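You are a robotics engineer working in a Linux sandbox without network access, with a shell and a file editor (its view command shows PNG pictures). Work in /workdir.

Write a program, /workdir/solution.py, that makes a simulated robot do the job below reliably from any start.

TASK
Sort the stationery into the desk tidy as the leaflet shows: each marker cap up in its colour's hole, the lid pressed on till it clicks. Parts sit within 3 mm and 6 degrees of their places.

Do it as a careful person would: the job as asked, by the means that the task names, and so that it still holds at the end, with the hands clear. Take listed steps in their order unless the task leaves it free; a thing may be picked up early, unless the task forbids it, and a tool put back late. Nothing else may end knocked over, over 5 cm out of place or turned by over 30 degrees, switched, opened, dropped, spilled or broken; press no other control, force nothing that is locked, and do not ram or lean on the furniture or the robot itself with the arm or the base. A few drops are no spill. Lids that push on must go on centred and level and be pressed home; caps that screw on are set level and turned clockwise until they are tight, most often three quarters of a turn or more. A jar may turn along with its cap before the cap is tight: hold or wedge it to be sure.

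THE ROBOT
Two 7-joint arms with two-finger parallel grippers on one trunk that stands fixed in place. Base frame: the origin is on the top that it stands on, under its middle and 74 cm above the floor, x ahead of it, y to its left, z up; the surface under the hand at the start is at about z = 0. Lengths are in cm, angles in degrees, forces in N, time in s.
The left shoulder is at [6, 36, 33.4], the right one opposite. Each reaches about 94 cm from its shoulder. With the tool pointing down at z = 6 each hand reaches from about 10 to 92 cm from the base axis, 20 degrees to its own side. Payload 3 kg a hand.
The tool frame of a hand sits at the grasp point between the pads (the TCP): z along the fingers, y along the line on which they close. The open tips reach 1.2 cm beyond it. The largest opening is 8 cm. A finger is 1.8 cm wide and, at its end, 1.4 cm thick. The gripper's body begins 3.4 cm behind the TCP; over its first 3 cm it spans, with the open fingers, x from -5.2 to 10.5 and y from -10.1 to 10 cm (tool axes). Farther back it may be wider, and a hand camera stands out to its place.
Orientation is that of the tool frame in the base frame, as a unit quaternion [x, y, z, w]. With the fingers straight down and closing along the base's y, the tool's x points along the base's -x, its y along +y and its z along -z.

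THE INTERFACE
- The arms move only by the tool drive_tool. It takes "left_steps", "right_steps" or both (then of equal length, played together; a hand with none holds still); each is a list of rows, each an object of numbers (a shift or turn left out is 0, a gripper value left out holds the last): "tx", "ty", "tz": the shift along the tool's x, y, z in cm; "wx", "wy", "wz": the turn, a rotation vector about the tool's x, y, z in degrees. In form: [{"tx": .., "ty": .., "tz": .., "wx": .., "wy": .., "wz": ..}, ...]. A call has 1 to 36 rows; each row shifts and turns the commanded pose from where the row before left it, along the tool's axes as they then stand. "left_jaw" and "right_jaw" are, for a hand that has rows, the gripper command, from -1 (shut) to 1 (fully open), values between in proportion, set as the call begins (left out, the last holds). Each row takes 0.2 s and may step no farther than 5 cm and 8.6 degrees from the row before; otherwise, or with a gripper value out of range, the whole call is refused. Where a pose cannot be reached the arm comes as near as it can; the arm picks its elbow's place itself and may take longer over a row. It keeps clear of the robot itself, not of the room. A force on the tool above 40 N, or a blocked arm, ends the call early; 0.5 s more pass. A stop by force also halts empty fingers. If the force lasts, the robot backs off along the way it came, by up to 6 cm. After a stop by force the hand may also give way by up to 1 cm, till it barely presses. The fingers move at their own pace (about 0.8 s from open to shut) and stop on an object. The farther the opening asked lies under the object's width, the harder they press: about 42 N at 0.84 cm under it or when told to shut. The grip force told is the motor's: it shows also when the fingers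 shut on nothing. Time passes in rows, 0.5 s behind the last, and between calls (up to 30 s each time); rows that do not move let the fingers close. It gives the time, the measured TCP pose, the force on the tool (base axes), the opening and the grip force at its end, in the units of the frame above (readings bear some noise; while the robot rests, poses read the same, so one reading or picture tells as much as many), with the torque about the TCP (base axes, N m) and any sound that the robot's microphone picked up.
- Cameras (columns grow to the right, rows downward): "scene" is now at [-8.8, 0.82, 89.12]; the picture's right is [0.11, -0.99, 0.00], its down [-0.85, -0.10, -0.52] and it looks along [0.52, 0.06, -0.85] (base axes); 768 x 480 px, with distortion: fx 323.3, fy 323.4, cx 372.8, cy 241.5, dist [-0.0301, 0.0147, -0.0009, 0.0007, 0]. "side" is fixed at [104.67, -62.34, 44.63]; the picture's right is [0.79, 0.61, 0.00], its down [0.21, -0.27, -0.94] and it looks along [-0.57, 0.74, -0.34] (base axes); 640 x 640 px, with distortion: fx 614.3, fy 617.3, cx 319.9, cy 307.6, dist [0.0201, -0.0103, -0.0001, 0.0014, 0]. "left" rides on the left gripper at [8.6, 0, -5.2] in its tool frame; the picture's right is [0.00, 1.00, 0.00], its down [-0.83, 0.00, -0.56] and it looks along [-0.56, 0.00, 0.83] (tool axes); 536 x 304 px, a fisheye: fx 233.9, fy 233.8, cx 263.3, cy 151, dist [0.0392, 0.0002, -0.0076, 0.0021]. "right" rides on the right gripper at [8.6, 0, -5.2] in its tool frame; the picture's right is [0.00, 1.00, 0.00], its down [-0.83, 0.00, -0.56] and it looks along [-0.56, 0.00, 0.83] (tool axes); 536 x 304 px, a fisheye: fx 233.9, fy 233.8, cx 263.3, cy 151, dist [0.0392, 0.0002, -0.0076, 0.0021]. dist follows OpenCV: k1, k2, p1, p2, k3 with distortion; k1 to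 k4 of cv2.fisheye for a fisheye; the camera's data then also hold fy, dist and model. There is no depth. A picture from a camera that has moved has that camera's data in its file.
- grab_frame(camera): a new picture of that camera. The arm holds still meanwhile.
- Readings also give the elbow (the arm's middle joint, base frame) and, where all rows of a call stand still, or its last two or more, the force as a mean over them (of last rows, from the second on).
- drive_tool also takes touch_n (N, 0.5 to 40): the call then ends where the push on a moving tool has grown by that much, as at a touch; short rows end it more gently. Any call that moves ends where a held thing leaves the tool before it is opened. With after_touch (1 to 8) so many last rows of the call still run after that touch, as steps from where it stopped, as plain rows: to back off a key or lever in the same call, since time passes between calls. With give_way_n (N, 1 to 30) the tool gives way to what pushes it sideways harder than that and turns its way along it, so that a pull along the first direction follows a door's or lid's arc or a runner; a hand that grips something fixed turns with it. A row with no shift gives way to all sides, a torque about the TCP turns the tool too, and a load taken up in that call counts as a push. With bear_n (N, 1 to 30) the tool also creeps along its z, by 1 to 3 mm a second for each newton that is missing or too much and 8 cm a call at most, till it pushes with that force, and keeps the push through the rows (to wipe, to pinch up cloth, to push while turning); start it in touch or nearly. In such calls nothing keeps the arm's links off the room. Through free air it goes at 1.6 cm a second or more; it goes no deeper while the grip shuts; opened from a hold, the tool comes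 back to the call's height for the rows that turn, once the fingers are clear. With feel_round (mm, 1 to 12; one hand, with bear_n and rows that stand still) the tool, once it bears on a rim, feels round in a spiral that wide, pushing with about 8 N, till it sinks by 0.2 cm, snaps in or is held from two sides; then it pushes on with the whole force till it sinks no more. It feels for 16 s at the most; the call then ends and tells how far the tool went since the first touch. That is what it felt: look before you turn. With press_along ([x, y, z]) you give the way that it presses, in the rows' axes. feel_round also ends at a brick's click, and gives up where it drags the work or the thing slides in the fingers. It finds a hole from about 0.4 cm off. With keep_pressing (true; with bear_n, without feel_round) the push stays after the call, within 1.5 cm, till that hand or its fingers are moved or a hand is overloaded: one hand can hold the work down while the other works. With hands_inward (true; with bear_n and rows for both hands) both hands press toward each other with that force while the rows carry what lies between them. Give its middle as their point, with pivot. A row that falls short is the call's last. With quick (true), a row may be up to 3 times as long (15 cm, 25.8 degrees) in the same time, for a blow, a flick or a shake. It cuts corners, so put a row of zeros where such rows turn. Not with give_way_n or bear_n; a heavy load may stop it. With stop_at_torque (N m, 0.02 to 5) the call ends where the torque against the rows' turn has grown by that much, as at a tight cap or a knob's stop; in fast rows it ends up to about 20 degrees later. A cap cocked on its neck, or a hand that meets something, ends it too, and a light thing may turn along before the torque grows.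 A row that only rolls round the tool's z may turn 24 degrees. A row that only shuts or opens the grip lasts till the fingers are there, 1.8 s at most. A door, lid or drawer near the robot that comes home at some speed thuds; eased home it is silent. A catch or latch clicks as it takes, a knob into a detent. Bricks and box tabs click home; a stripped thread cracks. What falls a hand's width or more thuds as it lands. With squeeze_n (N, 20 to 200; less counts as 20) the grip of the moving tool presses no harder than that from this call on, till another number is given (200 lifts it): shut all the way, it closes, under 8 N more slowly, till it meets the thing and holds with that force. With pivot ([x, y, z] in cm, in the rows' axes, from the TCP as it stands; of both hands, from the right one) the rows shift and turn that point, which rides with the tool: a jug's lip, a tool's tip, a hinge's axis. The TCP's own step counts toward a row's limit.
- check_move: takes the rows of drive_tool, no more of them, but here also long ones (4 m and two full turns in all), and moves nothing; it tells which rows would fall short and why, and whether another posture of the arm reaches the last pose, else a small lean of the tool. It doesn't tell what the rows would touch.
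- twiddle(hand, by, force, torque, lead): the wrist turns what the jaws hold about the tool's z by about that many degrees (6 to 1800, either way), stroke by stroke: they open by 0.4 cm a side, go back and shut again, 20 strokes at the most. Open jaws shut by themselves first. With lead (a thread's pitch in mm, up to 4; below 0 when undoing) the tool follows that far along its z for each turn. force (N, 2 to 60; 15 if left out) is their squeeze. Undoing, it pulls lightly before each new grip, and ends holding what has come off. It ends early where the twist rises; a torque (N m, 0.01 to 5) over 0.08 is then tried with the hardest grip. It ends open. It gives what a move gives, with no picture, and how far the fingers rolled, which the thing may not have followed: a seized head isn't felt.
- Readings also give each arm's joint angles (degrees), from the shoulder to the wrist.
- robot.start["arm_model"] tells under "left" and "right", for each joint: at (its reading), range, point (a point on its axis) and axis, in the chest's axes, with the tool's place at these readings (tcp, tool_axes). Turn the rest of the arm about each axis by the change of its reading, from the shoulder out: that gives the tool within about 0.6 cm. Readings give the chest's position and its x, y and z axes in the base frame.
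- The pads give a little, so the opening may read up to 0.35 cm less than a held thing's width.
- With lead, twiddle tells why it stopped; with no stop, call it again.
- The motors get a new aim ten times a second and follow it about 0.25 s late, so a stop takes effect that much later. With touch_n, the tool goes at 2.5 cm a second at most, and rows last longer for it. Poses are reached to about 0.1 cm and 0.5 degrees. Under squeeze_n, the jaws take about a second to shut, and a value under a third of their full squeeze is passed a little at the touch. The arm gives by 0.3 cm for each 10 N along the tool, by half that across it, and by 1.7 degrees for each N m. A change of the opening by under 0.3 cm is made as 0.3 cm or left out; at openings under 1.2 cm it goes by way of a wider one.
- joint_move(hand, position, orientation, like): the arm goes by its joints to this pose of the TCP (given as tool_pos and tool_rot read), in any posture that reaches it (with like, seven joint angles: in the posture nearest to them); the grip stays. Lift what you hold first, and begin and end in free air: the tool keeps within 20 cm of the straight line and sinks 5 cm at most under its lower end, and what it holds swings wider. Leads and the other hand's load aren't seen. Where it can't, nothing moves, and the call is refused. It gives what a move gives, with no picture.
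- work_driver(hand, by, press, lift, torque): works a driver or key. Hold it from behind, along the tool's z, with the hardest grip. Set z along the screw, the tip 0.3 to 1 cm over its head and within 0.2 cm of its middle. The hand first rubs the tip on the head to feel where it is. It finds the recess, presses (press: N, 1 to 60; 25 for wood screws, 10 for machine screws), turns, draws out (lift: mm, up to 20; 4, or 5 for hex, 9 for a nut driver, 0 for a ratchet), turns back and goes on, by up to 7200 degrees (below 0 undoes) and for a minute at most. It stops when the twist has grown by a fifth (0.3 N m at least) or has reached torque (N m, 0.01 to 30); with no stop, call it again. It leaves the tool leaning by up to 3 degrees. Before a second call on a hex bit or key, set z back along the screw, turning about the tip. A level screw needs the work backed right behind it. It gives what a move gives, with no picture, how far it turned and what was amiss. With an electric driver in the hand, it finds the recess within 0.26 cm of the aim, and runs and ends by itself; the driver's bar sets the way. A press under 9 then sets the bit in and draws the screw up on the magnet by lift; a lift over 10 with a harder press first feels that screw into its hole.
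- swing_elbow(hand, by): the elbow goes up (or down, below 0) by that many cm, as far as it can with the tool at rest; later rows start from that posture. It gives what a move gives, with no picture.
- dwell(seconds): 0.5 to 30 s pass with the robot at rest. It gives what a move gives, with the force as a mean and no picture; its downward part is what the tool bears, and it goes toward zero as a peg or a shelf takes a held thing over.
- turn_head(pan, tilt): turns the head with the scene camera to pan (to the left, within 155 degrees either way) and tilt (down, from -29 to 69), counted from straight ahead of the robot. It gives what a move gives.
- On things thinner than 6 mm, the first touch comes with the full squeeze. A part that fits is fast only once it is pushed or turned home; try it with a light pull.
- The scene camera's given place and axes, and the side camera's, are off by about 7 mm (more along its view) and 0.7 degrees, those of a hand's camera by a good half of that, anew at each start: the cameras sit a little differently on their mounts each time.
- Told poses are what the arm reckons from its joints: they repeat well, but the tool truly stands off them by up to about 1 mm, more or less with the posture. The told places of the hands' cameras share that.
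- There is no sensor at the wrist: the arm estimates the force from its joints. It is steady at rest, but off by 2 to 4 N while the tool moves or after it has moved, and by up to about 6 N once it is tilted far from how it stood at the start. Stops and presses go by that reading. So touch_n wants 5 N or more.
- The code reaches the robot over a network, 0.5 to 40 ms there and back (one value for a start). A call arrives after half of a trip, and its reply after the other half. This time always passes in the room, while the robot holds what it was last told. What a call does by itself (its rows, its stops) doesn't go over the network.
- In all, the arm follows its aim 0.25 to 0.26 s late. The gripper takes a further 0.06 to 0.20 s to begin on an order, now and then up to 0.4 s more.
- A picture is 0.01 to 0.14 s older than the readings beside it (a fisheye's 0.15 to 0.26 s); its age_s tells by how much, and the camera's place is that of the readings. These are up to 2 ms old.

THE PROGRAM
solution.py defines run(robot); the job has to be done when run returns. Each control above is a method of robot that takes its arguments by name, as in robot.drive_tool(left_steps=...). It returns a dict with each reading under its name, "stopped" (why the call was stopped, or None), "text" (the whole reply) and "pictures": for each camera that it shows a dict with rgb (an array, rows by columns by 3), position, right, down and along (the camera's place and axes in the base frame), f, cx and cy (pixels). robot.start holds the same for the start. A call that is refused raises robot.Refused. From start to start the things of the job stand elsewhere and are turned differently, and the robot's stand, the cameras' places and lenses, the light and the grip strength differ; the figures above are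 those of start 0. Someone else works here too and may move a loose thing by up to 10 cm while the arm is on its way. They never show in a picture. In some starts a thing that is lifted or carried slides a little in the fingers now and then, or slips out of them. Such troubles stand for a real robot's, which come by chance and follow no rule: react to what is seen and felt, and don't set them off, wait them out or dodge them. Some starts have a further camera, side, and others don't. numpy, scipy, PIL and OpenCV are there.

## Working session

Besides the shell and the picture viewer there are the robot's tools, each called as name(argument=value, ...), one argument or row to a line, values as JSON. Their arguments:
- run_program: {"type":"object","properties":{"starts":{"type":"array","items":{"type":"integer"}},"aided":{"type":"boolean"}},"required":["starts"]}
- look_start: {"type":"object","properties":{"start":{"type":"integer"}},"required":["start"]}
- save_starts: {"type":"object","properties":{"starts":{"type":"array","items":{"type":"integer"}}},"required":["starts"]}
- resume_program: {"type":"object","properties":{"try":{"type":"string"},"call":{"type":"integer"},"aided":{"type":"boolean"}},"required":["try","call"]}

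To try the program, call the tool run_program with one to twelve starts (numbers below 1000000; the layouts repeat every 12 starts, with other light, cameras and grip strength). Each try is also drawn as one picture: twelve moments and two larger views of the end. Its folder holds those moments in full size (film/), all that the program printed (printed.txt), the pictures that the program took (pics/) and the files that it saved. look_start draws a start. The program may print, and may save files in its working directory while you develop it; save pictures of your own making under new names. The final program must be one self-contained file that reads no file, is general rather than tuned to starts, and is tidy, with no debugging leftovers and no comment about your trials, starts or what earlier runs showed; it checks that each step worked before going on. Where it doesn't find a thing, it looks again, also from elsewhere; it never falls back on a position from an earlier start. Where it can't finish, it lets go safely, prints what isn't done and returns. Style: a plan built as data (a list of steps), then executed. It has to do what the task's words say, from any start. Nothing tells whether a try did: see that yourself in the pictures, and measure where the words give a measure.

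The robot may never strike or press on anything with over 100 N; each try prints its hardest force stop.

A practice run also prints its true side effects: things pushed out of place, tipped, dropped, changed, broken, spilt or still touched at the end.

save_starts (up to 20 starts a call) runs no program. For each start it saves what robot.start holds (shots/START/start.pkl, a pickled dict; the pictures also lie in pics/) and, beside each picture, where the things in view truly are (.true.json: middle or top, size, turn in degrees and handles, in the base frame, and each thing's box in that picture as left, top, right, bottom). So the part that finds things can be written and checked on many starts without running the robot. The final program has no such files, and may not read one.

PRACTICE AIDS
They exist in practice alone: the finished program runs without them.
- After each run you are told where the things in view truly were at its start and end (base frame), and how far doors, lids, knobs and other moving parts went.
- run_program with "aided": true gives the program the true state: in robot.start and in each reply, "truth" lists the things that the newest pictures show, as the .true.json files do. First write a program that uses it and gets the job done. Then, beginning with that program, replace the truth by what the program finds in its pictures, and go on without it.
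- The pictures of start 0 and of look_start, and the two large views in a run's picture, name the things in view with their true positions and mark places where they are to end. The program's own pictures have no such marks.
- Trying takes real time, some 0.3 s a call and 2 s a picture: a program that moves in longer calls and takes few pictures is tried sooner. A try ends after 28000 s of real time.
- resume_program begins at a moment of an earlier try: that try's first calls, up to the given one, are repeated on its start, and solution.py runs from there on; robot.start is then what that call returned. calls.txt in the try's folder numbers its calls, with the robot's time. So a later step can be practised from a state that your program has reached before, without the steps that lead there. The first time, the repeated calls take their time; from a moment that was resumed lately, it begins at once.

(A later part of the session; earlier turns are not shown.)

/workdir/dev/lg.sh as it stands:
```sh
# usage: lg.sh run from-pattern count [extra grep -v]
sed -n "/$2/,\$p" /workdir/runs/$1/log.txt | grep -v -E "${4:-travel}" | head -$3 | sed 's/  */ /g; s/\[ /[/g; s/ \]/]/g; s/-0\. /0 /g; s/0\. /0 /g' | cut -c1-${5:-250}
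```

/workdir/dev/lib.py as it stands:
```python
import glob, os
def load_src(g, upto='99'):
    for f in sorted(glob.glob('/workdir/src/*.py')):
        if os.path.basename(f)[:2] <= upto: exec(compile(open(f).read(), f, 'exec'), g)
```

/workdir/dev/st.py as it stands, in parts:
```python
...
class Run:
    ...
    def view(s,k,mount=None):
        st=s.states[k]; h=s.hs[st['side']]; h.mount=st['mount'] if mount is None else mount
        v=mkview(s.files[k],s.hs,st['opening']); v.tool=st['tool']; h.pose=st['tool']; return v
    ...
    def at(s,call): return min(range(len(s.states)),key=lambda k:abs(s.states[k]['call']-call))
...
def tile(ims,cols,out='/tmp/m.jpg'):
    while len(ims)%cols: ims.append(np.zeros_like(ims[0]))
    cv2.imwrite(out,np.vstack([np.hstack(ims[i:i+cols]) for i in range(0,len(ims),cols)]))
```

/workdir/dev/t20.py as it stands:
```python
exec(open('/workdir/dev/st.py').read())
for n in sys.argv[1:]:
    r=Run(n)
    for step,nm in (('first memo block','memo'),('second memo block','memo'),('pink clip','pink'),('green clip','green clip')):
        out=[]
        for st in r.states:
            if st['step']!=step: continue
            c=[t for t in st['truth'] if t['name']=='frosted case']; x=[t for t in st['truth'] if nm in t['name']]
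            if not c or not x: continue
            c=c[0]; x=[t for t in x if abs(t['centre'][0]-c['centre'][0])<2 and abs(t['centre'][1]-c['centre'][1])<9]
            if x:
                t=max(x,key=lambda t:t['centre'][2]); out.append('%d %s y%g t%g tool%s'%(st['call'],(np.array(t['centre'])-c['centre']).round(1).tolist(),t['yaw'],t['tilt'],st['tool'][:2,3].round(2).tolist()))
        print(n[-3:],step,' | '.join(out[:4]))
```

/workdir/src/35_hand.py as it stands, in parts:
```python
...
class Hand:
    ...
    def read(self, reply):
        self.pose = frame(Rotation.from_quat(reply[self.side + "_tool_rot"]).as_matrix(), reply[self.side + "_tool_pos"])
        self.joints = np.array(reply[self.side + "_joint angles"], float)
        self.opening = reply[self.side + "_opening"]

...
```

View /workdir/start0/pics/000_scene.png

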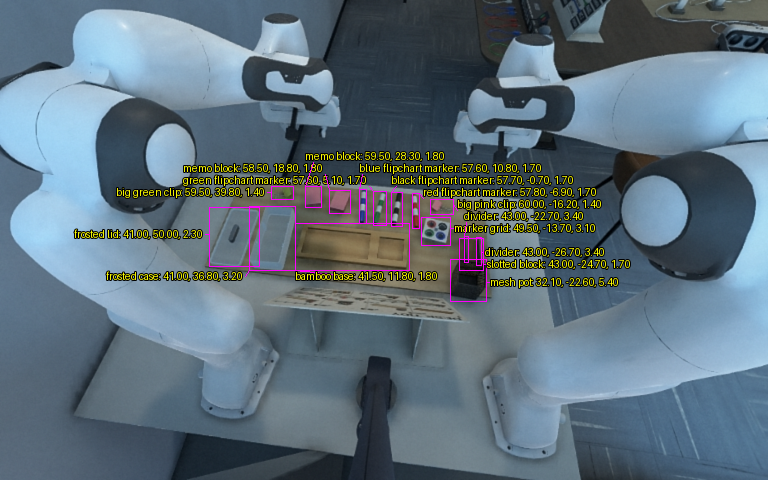

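```bash
cd /workdir && ls runs/015_start140 | head -70; ls runs/015_start140/film; cat dev/off.py dev/fake.py; bash dev/lg.sh 015_start140 "== pot" 110 "travel|choose|jaws|stop" 230
```

```text
calls.txt
film
film.png
log.txt
new.pkl
o068_prepot.jpg
o082_hoverpot.jpg
o088_hoverpot.jpg
o096_donepot.jpg
o101_pregrid.jpg
o113_hovergrid.jpg
o119_hovergrid.jpg
o126_donegrid.jpg
o134_pregreenmarker.jpg
o148_hovergreenmarker.jpg
o153_hovergreenmarker.jpg
o164_donegreenmarker.jpg
o169_prebluemarker.jpg
o183_hoverbluemarker.jpg
o187_hoverbluemarker.jpg
o198_donebluemarker.jpg
o206_preredmarker.jpg
o217_hoverredmarker.jpg
o223_hoverredmarker.jpg
o234_doneredmarker.jpg
o240_preblackmarker.jpg
o256_hoverblackmarker.jpg
o262_hoverblackmarker.jpg
o270_hoverblackmarker.jpg
o278_hoverblackmarker.jpg
o286_doneblackmarker.jpg
o298_doneblackmarker.jpg
o298_donebluemarker.jpg
o298_donegreenmarker.jpg
o298_doneredmarker.jpg
o306_precase.jpg
o316_hovercase.jpg
o322_hovercase.jpg
o332_donecase.jpg
o340_prefirstdivider.jpg
o356_hoverfirstdivider.jpg
o362_hoverfirstdivider.jpg
o368_hoverfirstdivider.jpg
o376_hoverfirstdivider.jpg
o382_hoverfirstdivider.jpg
o388_hoverfirstdivider.jpg
o398_donefirstdivider.jpg
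o413_donefirstdivider.jpg
o421_preseconddivider.jpg
o435_hoverseconddivider.jpg
o440_hoverseconddivider.jpg
o445_hoverseconddivider.jpg
o453_doneseconddivider.jpg
o461_prefirstmemoblock.jpg
o470_hoverfirstmemoblock.jpg
o476_hoverfirstmemoblock.jpg
o482_donefirstmemoblock.jpg
o487_presecondmemoblock.jpg
o501_hoversecondmemoblock.jpg
o507_hoversecondmemoblock.jpg
o513_donesecondmemoblock.jpg
o518_prepinkclip.jpg
o528_hoverpinkclip.jpg
o534_hoverpinkclip.jpg
o544_donepinkclip.jpg
o549_pregreenclip.jpg
o563_hovergreenclip.jpg
o569_hovergreenclip.jpg
o572_hovergreenclip.jpg
o578_donegreenclip.jpg
00_0s.png
01_35s.png
02_80s.png
03_128s.png
04_181s.png
05_252s.png
06_349s.png
07_482s.png
08_661s.png
09_781s.png
10_914s.png
11_1056s.png
import sys,glob,json,pickle,time,os
sys.path.insert(0,'/workdir/dev')
from lib import load_src
load_src(globals(),'29')
np.set_printoptions(precision=2,suppress=True,linewidth=200)
MOUNT0=frame(Rotation.from_matrix(np.array([[0,1,0],[-.8268,0,-.5625],[-.5625,0,.8268]]).T).as_matrix(),[8.63,0,-5.22])
class H:
    def __init__(s,side): s.side=side; s.mount=np.eye(4); s.opening=8; s.fingers=Thing('fingers',FINGERS,s,np.eye(4))
    def nudge(s,t): s.mount=s.mount@from_twist(t)
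def mkview(f,hands,opening=8):
    d=json.load(open(f[:-4]+'.json')); d['rgb']=cv2.imread(f)[...,::-1].copy(); h=hands[f.split('_')[-1][:-4]]
    h.pose=frame(Rotation.from_matrix(np.transpose([d['right'],d['down'],d['along']])).as_matrix(),d['position'])@inverse(MOUNT0); h.opening=opening
    v=View(d,h); v.f=f; v.rgb=d['rgb']; return v
def hands(): return dict(left=H('left'),right=H('right'))
def truth_poses(T):
    out={}; n={'memo':0,'div':0}
    for t in T:
        nm=t['name']; c=np.array(t['centre'],float); P=shift(*c)@turn(Z,t['yaw'])
        if 'flipchart' in nm: out[nm.split()[0]+' marker']=shift(c[0],c[1],.9)@turn(Z,t['yaw'])@SHAPES['red marker'].rests[0]; continue
        k={'bamboo base':'base','mesh pot':'pot','marker grid':'grid','frosted case':'case','frosted lid':'lid','slotted block':'holder','big pink clip':'pink clip','big green clip':'green clip'}.get(nm)
        if nm=='memo block': k=('first','second')[n['memo']]+' memo block'; n['memo']+=1
        if nm=='divider': k=('first','second')[n['div']]+' divider'; n['div']+=1
        if k is None: continue
        P[2,3]=1.4 if 'divider' in k else .9; out[k]=P
    return out
def draw(room,views,out,scale=1.5,cols=3,things=None):
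    ims=[]
    for v in views:
        im=cv2.resize(v.rgb[...,::-1],None,fx=scale,fy=scale,interpolation=cv2.INTER_CUBIC)
        im=np.clip(im*(150/np.percentile(im,85)),0,255).astype(np.uint8)
        for s in room.sights([v],things or room.known(),3):
            m,t=s.misses()
            for p,mm,tt in zip(s.pixel,m,t):
                c=(0,255,0) if tt>.3 and abs(mm)<1 else (0,255,255) if tt>.3 else (0,0,255)
                q=np.rint((p+.5)*scale-.5).astype(int); im[q[1]:q[1]+2,q[0]:q[0]+2]=c
        cv2.putText(im,os.path.basename(v.f),(4,14),0,.5,(0,255,255),1); ims.append(im)
    while len(ims)%cols: ims.append(np.zeros_like(ims[0]))
    cv2.imwrite(out,np.vstack([np.hstack(ims[i:i+cols]) for i in range(0,len(ims),cols)]))
def survey_views(run,hs):
    return [mkview(f,hs) for f in sorted(glob.glob(run+'/pics/*.png')) if ('left' in f or 'right' in f) and '/000_' not in f]
import sys,pickle,glob,time
sys.path.insert(0,'/workdir/dev')
from lib import load_src
load_src(globals())
np.set_printoptions(precision=2,suppress=True,linewidth=200)
class R:
    start=pickle.load(open('/workdir/shots/0/start.pkl','rb'))
 0 0.0 ===== pot
 63 90.6 mount left [-0.38 -0.22 0.16 0.02 -0.42 0.23]
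 63 90.6 mount right [0.28 0.08 -0.21 0.16 -0.51 0.24]
 63 90.6 found base [46.47 11.8 0.86] y89.8 l0.0 0.95 TRUE d[-0.03 0 -0.04] dy-0.2 tilt0
 63 90.6 found case [46.08 36.92 0.91] y1.7 l0.1 0.85 TRUE d[0.07 0.12 0.01] dy-0.3 tilt0
 63 90.6 found lid [36.03 50.72 0.9] y-1.5 l0.0 0.96 TRUE d[0.03 0.22 0.] dy-0.5 tilt0
 63 90.6 found pot [42.37 -13.24 0.9] y7.9 l0.1 0.94 TRUE d[-0.14 -0.03 0.] dy-0.1 tilt0
 63 90.6 found grid [54.4 -13.78 0.92] y169.9 l0.0 0.87 TRUE d[-0.1 -0.08 -0.01] dy-0.1 tilt0
 63 90.6 found first memo block [59.82 23.99 0.88] y17.0 l0.0 0.92 TRUE d[0.02 -0.01 -0.07] dy0.0 tilt0
 63 90.6 found second memo block [68.11 18.96 0.9] y173.2 l0.0 0.93 TRUE d[0.01 -0.04 -0.05] dy0.2 tilt0
 63 90.6 found black marker [55.91 -0.26 1.75] y-94.2 l90.0 0.9 TRUE d[-0.06 -0.05 0.05] dy-0.2 tilt90
 63 90.6 found blue marker [69.29 11.23 1.76] y93.9 l90.0 0.88 TRUE d[-0.04 -0.02 0.06] dy-0.1 tilt90
 63 90.6 found red marker [69.45 -6.32 1.75] y95.7 l90.0 0.9 TRUE d[-0.07 -0.09 0.05] dy-0.3 tilt90
 63 90.6 found green marker [69.27 4.22 1.75] y82.8 l90.0 0.89 TRUE d[-0.03 -0.04 0.05] dy-0.2 tilt90
 63 90.6 found pink clip [64.78 -16.26 0.89] y159.2 l0.0 0.81 TRUE d[-0.22 -0.06 -0.01] dy-0.8 tilt5
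 63 90.6 found green clip [64.48 39.74 0.9] y25.4 l0.0 0.84 TRUE d[-0.02 -0.06 -0.] dy0.4 tilt5
 63 90.6 found first divider [47.83 -26.8 1.41] y90.1 l0.0 0.83 TRUE d[-0.17 -0.1 -0.04] dy0.1 tilt0
 63 90.6 found second divider [47.87 -22.74 1.39] y90.0 l0.0 0.9 TRUE d[-0.13 -0.04 -0.06] dy0.0 tilt0
 63 90.6 found leaflet [30.02 6.53 0.32] y2.9 l30.1 0.86 
 63 90.6 found holder [47.85 -24.77 0.9] y90.1 l0.0 0.0 TRUE d[-0.15 -0.07 0.] dy0.1 tilt0
 68 126.6 search pot True [42.35 -13.23 0.9] y7.9 l0.1 [(1.42, 0.8), (1.37, 0.79), (0.89, 0.41), (0.78, 0.35)] TRUE d[-0.15 -0.02 0.] dy-0.1 tilt0
 68 126.6 approach [42.35 -13.23 0.9] y7.9 l0.1 [0.01 -0.04 -0.03 0.05 0.06 -0.07] TRUE d[-0.15 -0.02 0.] dy-0.1 tilt0
 82 146.2 line_up grip [-0.01 0.01 -0.14 -0.56 -0.23 -0.05] [0.79 0.93 98.] TRUE d[-0.08 0.04 0.18] dy-0.3 tilt1 | parent [0.84 0.92 109.] TRUE d[-0.03 0 -0.04] dy-0.2 tilt0 off [-0.04 -0.01 -0.04 0.06 -0.02 -0.01]
 88 152.5 line_up grip [-0.04 0.01 -0.1 -0.49 -0.01 0.02] [0.85 0.88 101.] TRUE d[-0.06 0.04 0.1] dy-0.3 tilt1 | parent [0.89 0.92 94.] TRUE d[-0.04 0 -0.04] dy-0.1 tilt0 off [-0.04 -0.07 -0.04 0.12 -0.04 0.04]
 92 158.7 lower True height 0.00 [-0.02 -0.03 0.16]
 96 163.7 seated pot True [0.08 0.04] [0.03 0.07 0 -0.03 -0.01 0.01] [0.72 0.85 138.] TRUE d[-0.04 -0.02 -0.04] dy-0.1 tilt0
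 96 163.7 ===== grid
 101 169.4 search grid True [54.38 -13.73 0.92] y169.8 l0.0 [(1.54, 0.92), (1.49, 0.92), (0.52, 0.1), (0.52, 0.1)] TRUE d[-0.12 -0.03 -0.01] dy-0.2 tilt0
 101 169.4 approach [54.38 -13.73 0.92] y169.8 l0.0 [0.01 -0.06 0.03 0.06 -0.04 -0.06] TRUE d[-0.12 -0.03 -0.01] dy-0.2 tilt0
 113 189.3 line_up grip [0 -0.02 0.01 0.06 -0.05 -0.05] [0.9 0.36 153.] TRUE d[-0.06 0.02 -0.] dy-0.2 tilt0 | parent [0.92 0.92 72.] TRUE d[-0.04 -0.02 -0.04] dy-0.1 tilt0 off [0.03 -0.05 0.02 -0.19 -0.07 -0.]
 119 195.7 line_up grip [0.02 -0.02 -0.02 0.14 -0.07 -0.04] [0.89 0.37 151.] TRUE d[-0.11 -0.05 0.09] dy-0.2 tilt0 | parent [0.95 0.9 70.] TRUE d[-0.04 -0.02 -0.04] dy-0.2 tilt0 off [0.06 -0.09 0.01 -0.23 -0.12 0.02]
 122 201.3 lower True height 0.00 [0.03 0.07 0.12]
 126 206.1 seated grid True [0.12 0.21] [0.02 -0.12 0 0.01 0 0.21] [0.95 0.75 206.] TRUE d[-0.02 0 -0.06] dy0.1 tilt0
 126 206.1 ===== green marker
 134 224.7 search green marker True [69.19 4.23 1.75] y82.6 l90.0 [(1.46, 0.91), (1.41, 0.91), (0.9, 0.54), (0.87, 0.52)] TRUE d[-0.1 -0.01 0.05] dy-0.4 tilt90
 134 224.7 approach [69.19 4.23 1.75] y82.6 l90.0 [-0.08 -0.14 0.07 0.07 -0.02 -0.13] TRUE d[-0.1 -0.01 0.05] dy-0.4 tilt90
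 148 248.4 line_up grip [0.17 0 -0.15 0.05 -0.12 0.03] [0.91 0.3 22.] TRUE d[0.17 0 0.3] dy-0.3 tilt30 | parent [0.95 0.95 206.] TRUE d[-0.04 0 -0.06] dy0.4 tilt0 off [-0.01 0.06 0.08 0.12 0.1 -0.18]
 153 254.5 line_up grip [0.2 0 -0.2 0.05 -0.14 -0.04] [0.85 0.15 23.] TRUE d[0.33 0.1 0.21] dy-0.1 tilt0 | parent [0 0 0.] TRUE d[-0.04 0 -0.06] dy0.4 tilt0 off [0 0 0 0 0 0.]
 160 267.9 lower True height 0.00 [0.03 0.02 0.22]
 164 272.7 seated green marker True [0.08 0.01] [-0.04 -0.07 0 -0.01 0 0.15] [0.89 0.63 33.] TRUE d[0.22 0.1 -0.09] dy0.1 tilt0
 164 272.7 ===== blue marker
 169 283.6 search blue marker True [69.21 11.22 1.75] y93.8 l89.9 [(1.49, 0.91), (1.44, 0.91), (0.94, 0.55), (1.08, 0.68)] TRUE d[-0.12 -0.03 0.06] dy-0.2 tilt90
 169 283.6 approach [69.21 11.22 1.75] y93.8 l89.9 [-0.08 -0.11 0.08 0.13 0.02 -0.13] TRUE d[-0.12 -0.03 0.06] dy-0.2 tilt90
 183 308.6 line_up grip [0.1 -0.06 -0.12 0.26 -0.06 0.1] [0.94 0.23 25.] TRUE d[0.06 0.12 0.3] dy-0.2 tilt30 | parent [0.95 0.74 191.] TRUE d[0.17 0.08 -0.06] dy0.1 tilt0 off [-0.12 0.14 0.1 0.13 0.07 -0.26]
 187 313.6 line_up grip [0.09 -0.09 -0.1 0.75 -0.02 0.15] [0.94 0.21 23.] TRUE d[0.1 0.3 0.21] dy0.3 tilt1 | parent [0 0 0.] TRUE d[0.17 0.08 -0.06] dy0.1 tilt0 off [-0.07 0.01 0 0 -0.05 0.04]
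 194 327.0 lower True height 0.00 [0.03 -0.04 0.12]
 198 332.0 seated blue marker True [0.06 0.01] [0.04 0.05 0 -0.01 0.01 0.08] [0.93 0.94 33.] TRUE d[0.12 0.23 -0.08] dy0.2 tilt0
 198 332.0 ===== red marker
 206 352.5 search red marker True [69.55 -6.34 1.75] y95.8 l90.0 [(1.43, 0.86), (1.38, 0.86), (0.91, 0.53), (0.86, 0.51)] TRUE d[0.04 -0.11 0.05] dy-0.2 tilt90
 206 352.5 approach [69.55 -6.34 1.75] y95.8 l90.0 [-0.08 0.08 -0.02 0.08 -0.06 -0.12] TRUE d[0.04 -0.11 0.05] dy-0.2 tilt90
 217 372.5 line_up grip [0.26 -0.02 -0.15 0.06 -0.1 0.08] [0.92 0.61 23.] TRUE d[-0.02 0 0.26] dy0.1 tilt30 | parent [0.94 0.78 178.] TRUE d[0.13 0.17 -0.06] dy-0.1 tilt0 off [0.39 0.12 0.03 0.02 -0.17 0.15]
 223 379.6 line_up grip [0.25 -0.02 -0.15 0.02 -0.07 0.04] [0.82 0.22 21.] TRUE d[0.08 -0.15 0.25] dy-0.1 tilt1 | parent [0 0 0.] TRUE d[0.13 0.17 -0.06] dy-0.1 tilt0 off [0.05 0 -0.02 -0.03 0.12 -0.02]
 230 393.1 lower True height 0.00 [0.05 -0.04 0.27]
 234 397.9 seated red marker True [0.13 0.] [-0.01 -0.13 0 0 0 1.3] [0.79 0.68 33.] TRUE d[0.21 -0.03 -0.09] dy1.2 tilt0
 234 397.9 ===== black marker
 240 417.4 search black marker True [55.98 -0.2 1.75] y-94.2 l90.0 [(1.47, 0.89), (1.41, 0.89), (1.02, 0.64), (0.51, 0.13)] TRUE d[0.01 0.01 0.05] dy-0.2 tilt90
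 240 417.4 approach [55.98 -0.2 1.75] y-94.2 l90.0 [0.07 -0.07 0.03 0.12 0.03 -0.09] TRUE d[0.01 0.01 0.05] dy-0.2 tilt90
 256 449.0 line_up grip [0.23 -0.03 -0.18 0.52 -0.11 0.18] [0.87 0.84 21.] TRUE d[-0.05 -0.05 0.29] dy0.0 tilt30 | parent [0.93 0.62 165.] TRUE d[0.12 -0.03 -0.06] dy-0.6 tilt0 off [0.29 0.05 0 0.01 -0.06 0.06]
 262 456.2 line_up grip [0.24 0 -0.16 0.13 -0.05 0.01] [0.89 0.24 23.] TRUE d[-0.04 -0.19 0.16] dy-0.0 tilt0 | parent [0 0 0.] TRUE d[0.12 -0.03 -0.06] dy-0.6 tilt0 off [0.08 0.02 -0.01 -0.04 0.14 -0.04]
 268 466.8 lower False height 0.00 [-0.05 -0.04 2.57]
 270 468.7 line_up grip [0.25 0.01 -0.18 0.12 -0.18 0.05] [0.93 0.24 21.] TRUE d[-0.03 -0.27 0.25] dy-0.1 tilt0 | parent [0 0 0.] TRUE d[0.12 -0.03 -0.06] dy0.4 tilt0 off [0.09 0.02 -0.01 -0.05 0.15 -0.06]
 276 478.8 lower False height 0.00 [0.02 -0.02 3.57]
 278 480.7 line_up grip [0.28 0 -0.2 -0.02 -0.14 -0.] [0.93 0.24 21.] TRUE d[-0.04 -0.19 0.26] dy-0.4 tilt0 | parent [0 0 0.] TRUE d[0.12 -0.03 -0.06] dy0.4 tilt0 off [0.09 0.02 -0.01 -0.05 0.15 -0.02]
 282 490.6 lower True height 0.00 [-0.02 -0.05 0.38]
 286 495.6 seated black marker True [0.06 0.02] [0.05 0.04 0 -0.02 0.01 2.04] [0.83 0.96 33.] TRUE d[0.08 -0.11 -0.08] dy2.4 tilt0
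 298 514.0 seated green marker True [0.06 0.02] [-0.06 0.01 0 0 0.02 1.43] [0.82 0.78 89.] TRUE d[0.13 0.02 -0.09] dy1.3 tilt0
 298 514.0 seated blue marker True [0.08 0.01] [0.02 0.08 0 0 0 -0.65] [0.81 0.79 92.] TRUE d[0.09 -0.02 -0.08] dy-0.3 tilt0
 298 514.0 seated red marker True [0.05 0.01] [-0.04 0.02 0 -0.01 0.01 0.13] [0.81 0.87 91.] TRUE d[0.09 -0.03 -0.08] dy0.5 tilt0
 298 514.0 seated black marker True [0.13 0.02] [0.05 0.13 0 0.01 -0.01 1.72] [0.76 0.87 92.] TRUE d[0.08 -0.02 -0.09] dy2.1 tilt0
 298 514.0 ===== case
 306 532.0 search case True [46.13 36.89 0.91] y1.7 l0.1 [(1.49, 0.9), (1.39, 0.85), (1.24, 0.79), (1.09, 0.63)] TRUE d[0.13 0.09 0.01] dy-0.3 tilt0
 306 532.0 approach [46.13 36.89 0.91] y1.7 l0.1 [0.05 -0.03 -0.05 0.04 -0.01 -0.05] TRUE d[0.13 0.09 0.01] dy-0.3 tilt0
 316 549.0 line_up grip [-0.04 -0.05 -0.07 -0.21 -0.07 -0.27] [0.81 0.97 19.] TRUE d[-0.1 -0.25 -0.03] dy-0.1 tilt0 | parent [1. 0.17 14.] TRUE d[-0.07 0.01 -0.04] dy-0.5 tilt0 off [-0.32 -0.03 0.03 -0.02 -0.07 -0.2]
 322 555.2 line_up grip [0.09 0.05 -0.13 -0.21 -0.1 0.47] [0.92 0.97 19.] TRUE d[0.06 -0.09 0.11] dy-0.3 tilt0 | parent [1. 0.6 10.] TRUE d[-0.13 0 -0.04] dy-0.8 tilt0 off [0.23 0.02 -0.02 -0.03 0.18 -0.11]
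 328 563.8 lower True height 0.00 [0.02 0.01 0.11]
 332 568.5 seated case True [0.15 0.54] [0.06 0.02 0.13 -0.03 0.01 0.54] [1. 0.93 59.] TRUE d[0.06 -0.06 0.1] dy-0.3 tilt0
 332 568.5 ===== first divider
 340 584.4 search first divider True [47.73 -26.75 1.41] y89.8 l0.0 [(1.62, 0.94), (1.17, 0.62), (1.47, 0.94), (1.15, 0.64)] TRUE d[-0.27 -0.06 -0.04] dy-0.2 tilt0
 340 584.4 approach [47.73 -26.75 1.41] y89.8 l0.0 [-0.02 -0.02 0.05 0.1 -0.1 0.02] TRUE d[-0.27 -0.06 -0.04] dy-0.2 tilt0
 354 613.4 joint_move right [37.88 22.03 13.9 105.44 -6.42 53.29 -125.1]
 356 616.3 line_up grip [0.11 0.05 0.01 -0.38 0.05 0.22] [0.9 0.9 14.] TRUE d[0.26 -0.03 -0.] dy0.2 tilt0 | parent [0.81 0.93 79.] TRUE d[0.09 -0.02 0.09] dy0.1 tilt0 off [0.07 -0.26 0.01 -0.27 -0.18 -0.22]
 362 622.6 line_up grip [-0.16 0.02 -0.03 -0.04 -0.02 0.14] [0.78 0.89 15.] TRUE d[0.03 -0.04 0.17] dy-0.1 tilt1 | parent [0.75 0.98 72.] TRUE d[0.05 0.03 0.09] dy0.2 tilt0 off [0.17 -0.08 0.04 0.12 -0.4 0.03]
 368 628.6 line_up grip [0.13 0.07 -0.01 -0.28 0.02 0.19] [0.75 0.89 14.] TRUE d[0.24 -0.06 0.08] dy-0.4 tilt0 | parent [0.79 0.98 70.] TRUE d[0.05 0.08 0.09] dy0.2 tilt0 off [0.08 -0.22 0.02 -0.22 -0.27 -0.22]
 374 636.4 lower False height 2.20 [0.03 0.01 4.11]
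 376 637.5 line_up grip [-0.2 0.01 -0.03 0.03 -0.02 0.17] [0.76 0.89 15.] TRUE d[-0.04 -0.04 0.07] dy0.2 tilt0 | parent [0.78 0.98 72.] TRUE d[0.04 0.1 0.08] dy0.1 tilt0 off [0.11 -0.24 -0.02 -0.22 -0.34 -0.18]
 382 643.6 line_up grip [0.38 0.03 -0.2 -0.38 6.08 0.67] [0.99 0.89 12.] TRUE d[0.66 -0.04 0.23] dy-0.4 tilt1 | parent [0.79 0.98 71.] TRUE d[0.04 0.12 0.08] dy0.1 tilt0 off [0.08 -0.22 -0.01 -0.23 -0.26 -0.26]
 388 649.5 line_up grip [-0.16 0.02 -0.01 -0.02 -0.03 0.17] [0.75 0.88 13.] TRUE d[0.06 -0.04 0.04] dy-0.2 tilt6 | parent [0.84 0.98 79.] TRUE d[-0.01 0.1 0.08] dy-0.2 tilt0 off [0.13 -0.11 0.05 -0.04 -0.48 0.19]
 394 658.9 lower True height 2.10 [0.04 0.02 2.06]
 398 663.6 seated first divider False [0.48 0.09] [0.01 -0.48 0 0 0.01 -0.09] [0.93 0.51 44.] TRUE d[-0.51 0.04 0.03] dy-0.3 tilt0
 413 692.3 seated first divider True [0.04 0.04] [-0.01 0.04 0 -0.02 0 -0.04] [0.76 0.81 160.] TRUE d[0.01 0.06 0.03] dy-0.3 tilt0
 413 692.3 ===== second divider
 421 711.0 search second divider True [47.74 -22.81 1.39] y89.7 l0.0 [(1.48, 0.9), (1.06, 0.53), (1.07, 0.56), (1.02, 0.52)] TRUE d[-0.26 -0.11 -0.06] dy-0.3 tilt0
 421 711.0 approach [47.74 -22.81 1.39] y89.7 l0.0 [-0.12 0.01 0.01 0.15 -0.06 0.04] TRUE d[-0.26 -0.11 -0.06] dy-0.3 tilt0
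 435 737.7 line_up grip [-0.14 0.03 -0.4 0.29 -1.9 0.29] [1. 0.91 12.] TRUE d[-0.07 0.02 0.36] dy-0.6 tilt0 | parent [0.99 0.84 88.] TRUE d[0.02 0 0.07] dy-0.1 tilt0 off [0.06 -0.13 -0.08 -0.07 -0.25 -0.13]
 440 743.0 line_up grip [0.19 0.06 -0.09 -0.18 -0.04 0.16] [0.88 0.9 14.] TRUE d[0.25 -0.01 0.] dy0.2 tilt2 | parent [0.93 0.93 82.] TRUE d[-0.01 0 0.07] dy-0.4 tilt0 off [0.07 -0.1 -0.12 0.13 -0.34 0.26]
 445 747.8 line_up grip [-0.03 0.06 -0.1 -0.13 0 0.32] [0.81 0.9 13.] TRUE d[0.11 0.01 -0.01] dy-0.2 tilt0 | parent [0.92 0.93 82.] TRUE d[-0.01 -0.01 0.07] dy-0.6 tilt0 off [0.06 -0.11 -0.07 0.11 -0.39 0.37]
 449 755.9 lower True height 0.00 [0.03 0.01 -0.07]
 453 760.7 seated second divider True [0.36 0.09] [-0.01 -0.36 0 0.02 0.01 0.08] [0.92 0.49 55.] TRUE d[-0.14 -0.04 0.02] dy-0.5 tilt0
 453 760.7 ===== first memo block
 461 784.6 search first memo block True [59.97 23.89 0.88] y16.7 l0.0 [(1.61, 0.97), (1.56, 0.97), (0.67, 0.28)] TRUE d[0.17 -0.11 -0.07] dy-0.3 tilt0
 461 784.6 approach [59.97 23.89 0.88] y16.7 l0.0 [0.06 -0.08 0.01 0.02 0.16 0.25] TRUE d[0.17 -0.11 -0.07] dy-0.3 tilt0
 470 799.6 line_up grip [-0.14 0.06 0.12 -0.54 -0.07 0.02] [0.78 0.96 71.] TRUE d[0.13 -0.07 0.] dy-0.3 tilt0 | parent [1. 0.62 33.] TRUE d[0.12 -0.01 0.07] dy-0.1 tilt0 off [0.06 0 0.03 -0.08 -0.1 0.01]
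 476 805.9 line_up grip [-0.17 0.08 0.13 -0.63 -0.08 0.02] [0.87 0.96 71.] TRUE d[0.08 -0.1 -0.01] dy0.1 tilt1 | parent [0.96 0.88 45.] TRUE d[0.13 0.03 0.07] dy-0.1 tilt0 off [0 -0.18 -0.14 -0.15 0.05 0.07]
 478 809.6 lower True height 3.40 [-0.06 -0.01 3.43]
 482 814.4 seated first memo block True [0.13 0.38] [-0.13 0.03 0 0 -0.02 -0.38] [0.98 0.98 70.] TRUE d[0.1 0 0.02] dy-0.5 tilt0
 482 814.4 ===== second memo block
 487 823.2 search second memo block True [68.24 18.94 0.9] y173.0 l0.0 [(1.59, 0.92), (1.54, 0.92), (0.89, 0.5), (0.78, 0.43)] TRUE d[0.14 -0.06 -0.05] dy0.0 tilt0
 487 823.2 approach [68.24 18.94 0.9] y173.0 l0.0 [0.04 -0.03 0.04 -0.18 -0.01 0.14] TRUE d[0.14 -0.06 -0.05] dy0.0 tilt0
 501 845.1 line_up grip [-0.22 0.05 0.06 -0.93 -0.08 0.21] [0.93 0.97 60.] TRUE d[0.16 0.06 0.06] dy-0.1 tilt0 | parent [0.91 0.81 66.] TRUE d[0.16 0.01 0.07] dy0.1 tilt0 off [-0.08 0.08 0.01 0.32 0.18 -0.06]
 507 851.5 line_up grip [-0.2 0.05 0.07 -0.75 -0.15 0.09] [0.92 0.97 60.] TRUE d[0.16 0 0.02] dy0.0 tilt1 | parent [0.95 0.9 62.] TRUE d[0.2 0.03 0.06] dy0.0 tilt0 off [-0.06 0 -0.04 0.19 0.08 0.13]
```

```bash
cd /workdir && cat > /tmp/a.py <<'E'
exec(open('/workdir/dev/st.py').read())
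r=Run('015_start140'); ims=[]
for c in (332,356,413,445):
    v=r.view(r.at(c)); im=cv2.resize(v.rgb[...,::-1],None,fx=1.5,fy=1.5,interpolation=cv2.INTER_CUBIC); ims.append(im)
tile(ims,2)
E
python3 /tmp/a.py; python3 dev/t20.py 015_start140 015_start147 014_start135 014_start136 | cut -c1-260; grep -h "search" runs/01[345]*/log.txt | wc -l
```

```text
140 first memo block 470 [0.0, -0.1, 8.2] y-90 t0 tool[46.35, 17.08] | 476 [0.0, 0.1, 4.2] y-90 t1 tool[46.31, 17.27] | 482 [0.0, -0.1, -1.0] y-90 t0 tool[46.41, 17.05]
140 second memo block 487 [0.0, -0.1, -1.0] y-90 t0 tool[68.13, 18.94] | 501 [0.2, 0.0, 9.7] y90 t0 tool[46.44, 17.09] | 507 [0.0, 0.1, 5.7] y90 t1 tool[46.25, 17.15] | 513 [0.1, 0.0, 0.7] y90 t0 tool[46.31, 17.22]
140 pink clip 528 [0.2, -6.8, 8.4] y91 t5 tool[46.5, 10.26] | 534 [0.1, -7.0, 4.5] y90 t3 tool[46.46, 10.09] | 544 [-0.2, -7.0, -1.4] y90 t5 tool[46.56, 10.09]
140 green clip 563 [0.1, 6.9, 8.4] y91 t5 tool[48.95, 24.07] | 569 [0.0, 6.9, 4.7] y91 t2 tool[48.92, 24.06] | 572 [-0.3, 7.0, 4.5] y91 t5 tool[48.58, 24.11] | 578 [-0.3, 6.9, -1.4] y91 t5 tool[48.58, 24.07]
147 first memo block 580 [-0.2, 0.0, 8.1] y90 t0 tool[46.44, 16.99] | 586 [-0.1, 0.0, 4.3] y90 t0 tool[46.5, 16.99] | 596 [-0.1, 0.0, -1.0] y90 t0 tool[46.46, 17.16]
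147 second memo block 601 [-0.1, 0.0, -1.0] y90 t0 tool[64.41, 28.4] | 612 [-0.1, 0.0, -1.0] y90 t0 tool[65.55, 28.32] | 616 [-0.1, 0.0, -1.0] y90 t0 tool[64.54, 27.36] | 622 [-0.1, 0.0, -1.0] y90 t0 tool[63.41, 28.03]
147 pink clip 677 [0.0, -7.0, 8.4] y90 t5 tool[46.6, 10.1] | 683 [-0.1, -7.0, 4.5] y90 t4 tool[46.52, 10.14] | 693 [-0.2, -7.0, -1.4] y90 t5 tool[46.63, 10.22]
147 green clip 708 [-0.1, 7.0, 8.3] y91 t5 tool[49.01, 24.01] | 712 [0.3, 6.9, 4.3] y91 t5 tool[49.4, 23.94] | 716 [-0.4, 7.0, 5.6] y91 t12 tool[48.87, 24.0] | 726 [-0.6, 7.0, -1.4] y91 t5 tool[50.76, 23.99]
135 first memo block 
135 second memo block 
135 pink clip 
135 green clip 
136 first memo block 452 [-0.3, 0.0, 8.1] y90 t0 tool[46.36, 17.0] | 458 [-0.1, 0.0, 4.2] y90 t1 tool[46.47, 16.91] | 468 [-0.1, 0.0, -1.0] y90 t0 tool[46.51, 16.97]
136 second memo block 473 [-0.1, 0.0, -1.0] y90 t0 tool[67.25, 19.35] | 487 [0.0, -0.1, 9.7] y-89 t0 tool[46.6, 16.85] | 493 [0.0, -0.1, 5.6] y-90 t1 tool[46.51, 16.92] | 503 [0.0, -0.1, 0.7] y-90 t0 tool[46.53, 16.95]
136 pink clip 520 [0.0, 6.8, 8.4] y-89 t5 tool[44.04, 23.76] | 523 [0.0, 7.1, 4.4] y-89 t5 tool[44.06, 23.99] | 533 [0.1, 7.0, -1.4] y-90 t5 tool[44.1, 23.95]
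136 green clip 548 [0.0, -7.0, 8.3] y-91 t5 tool[46.63, 9.98] | 553 [0.0, -6.9, 4.5] y-90 t4 tool[46.58, 10.05] | 563 [0.0, -6.9, -1.4] y-90 t5 tool[46.44, 10.01]
114
```

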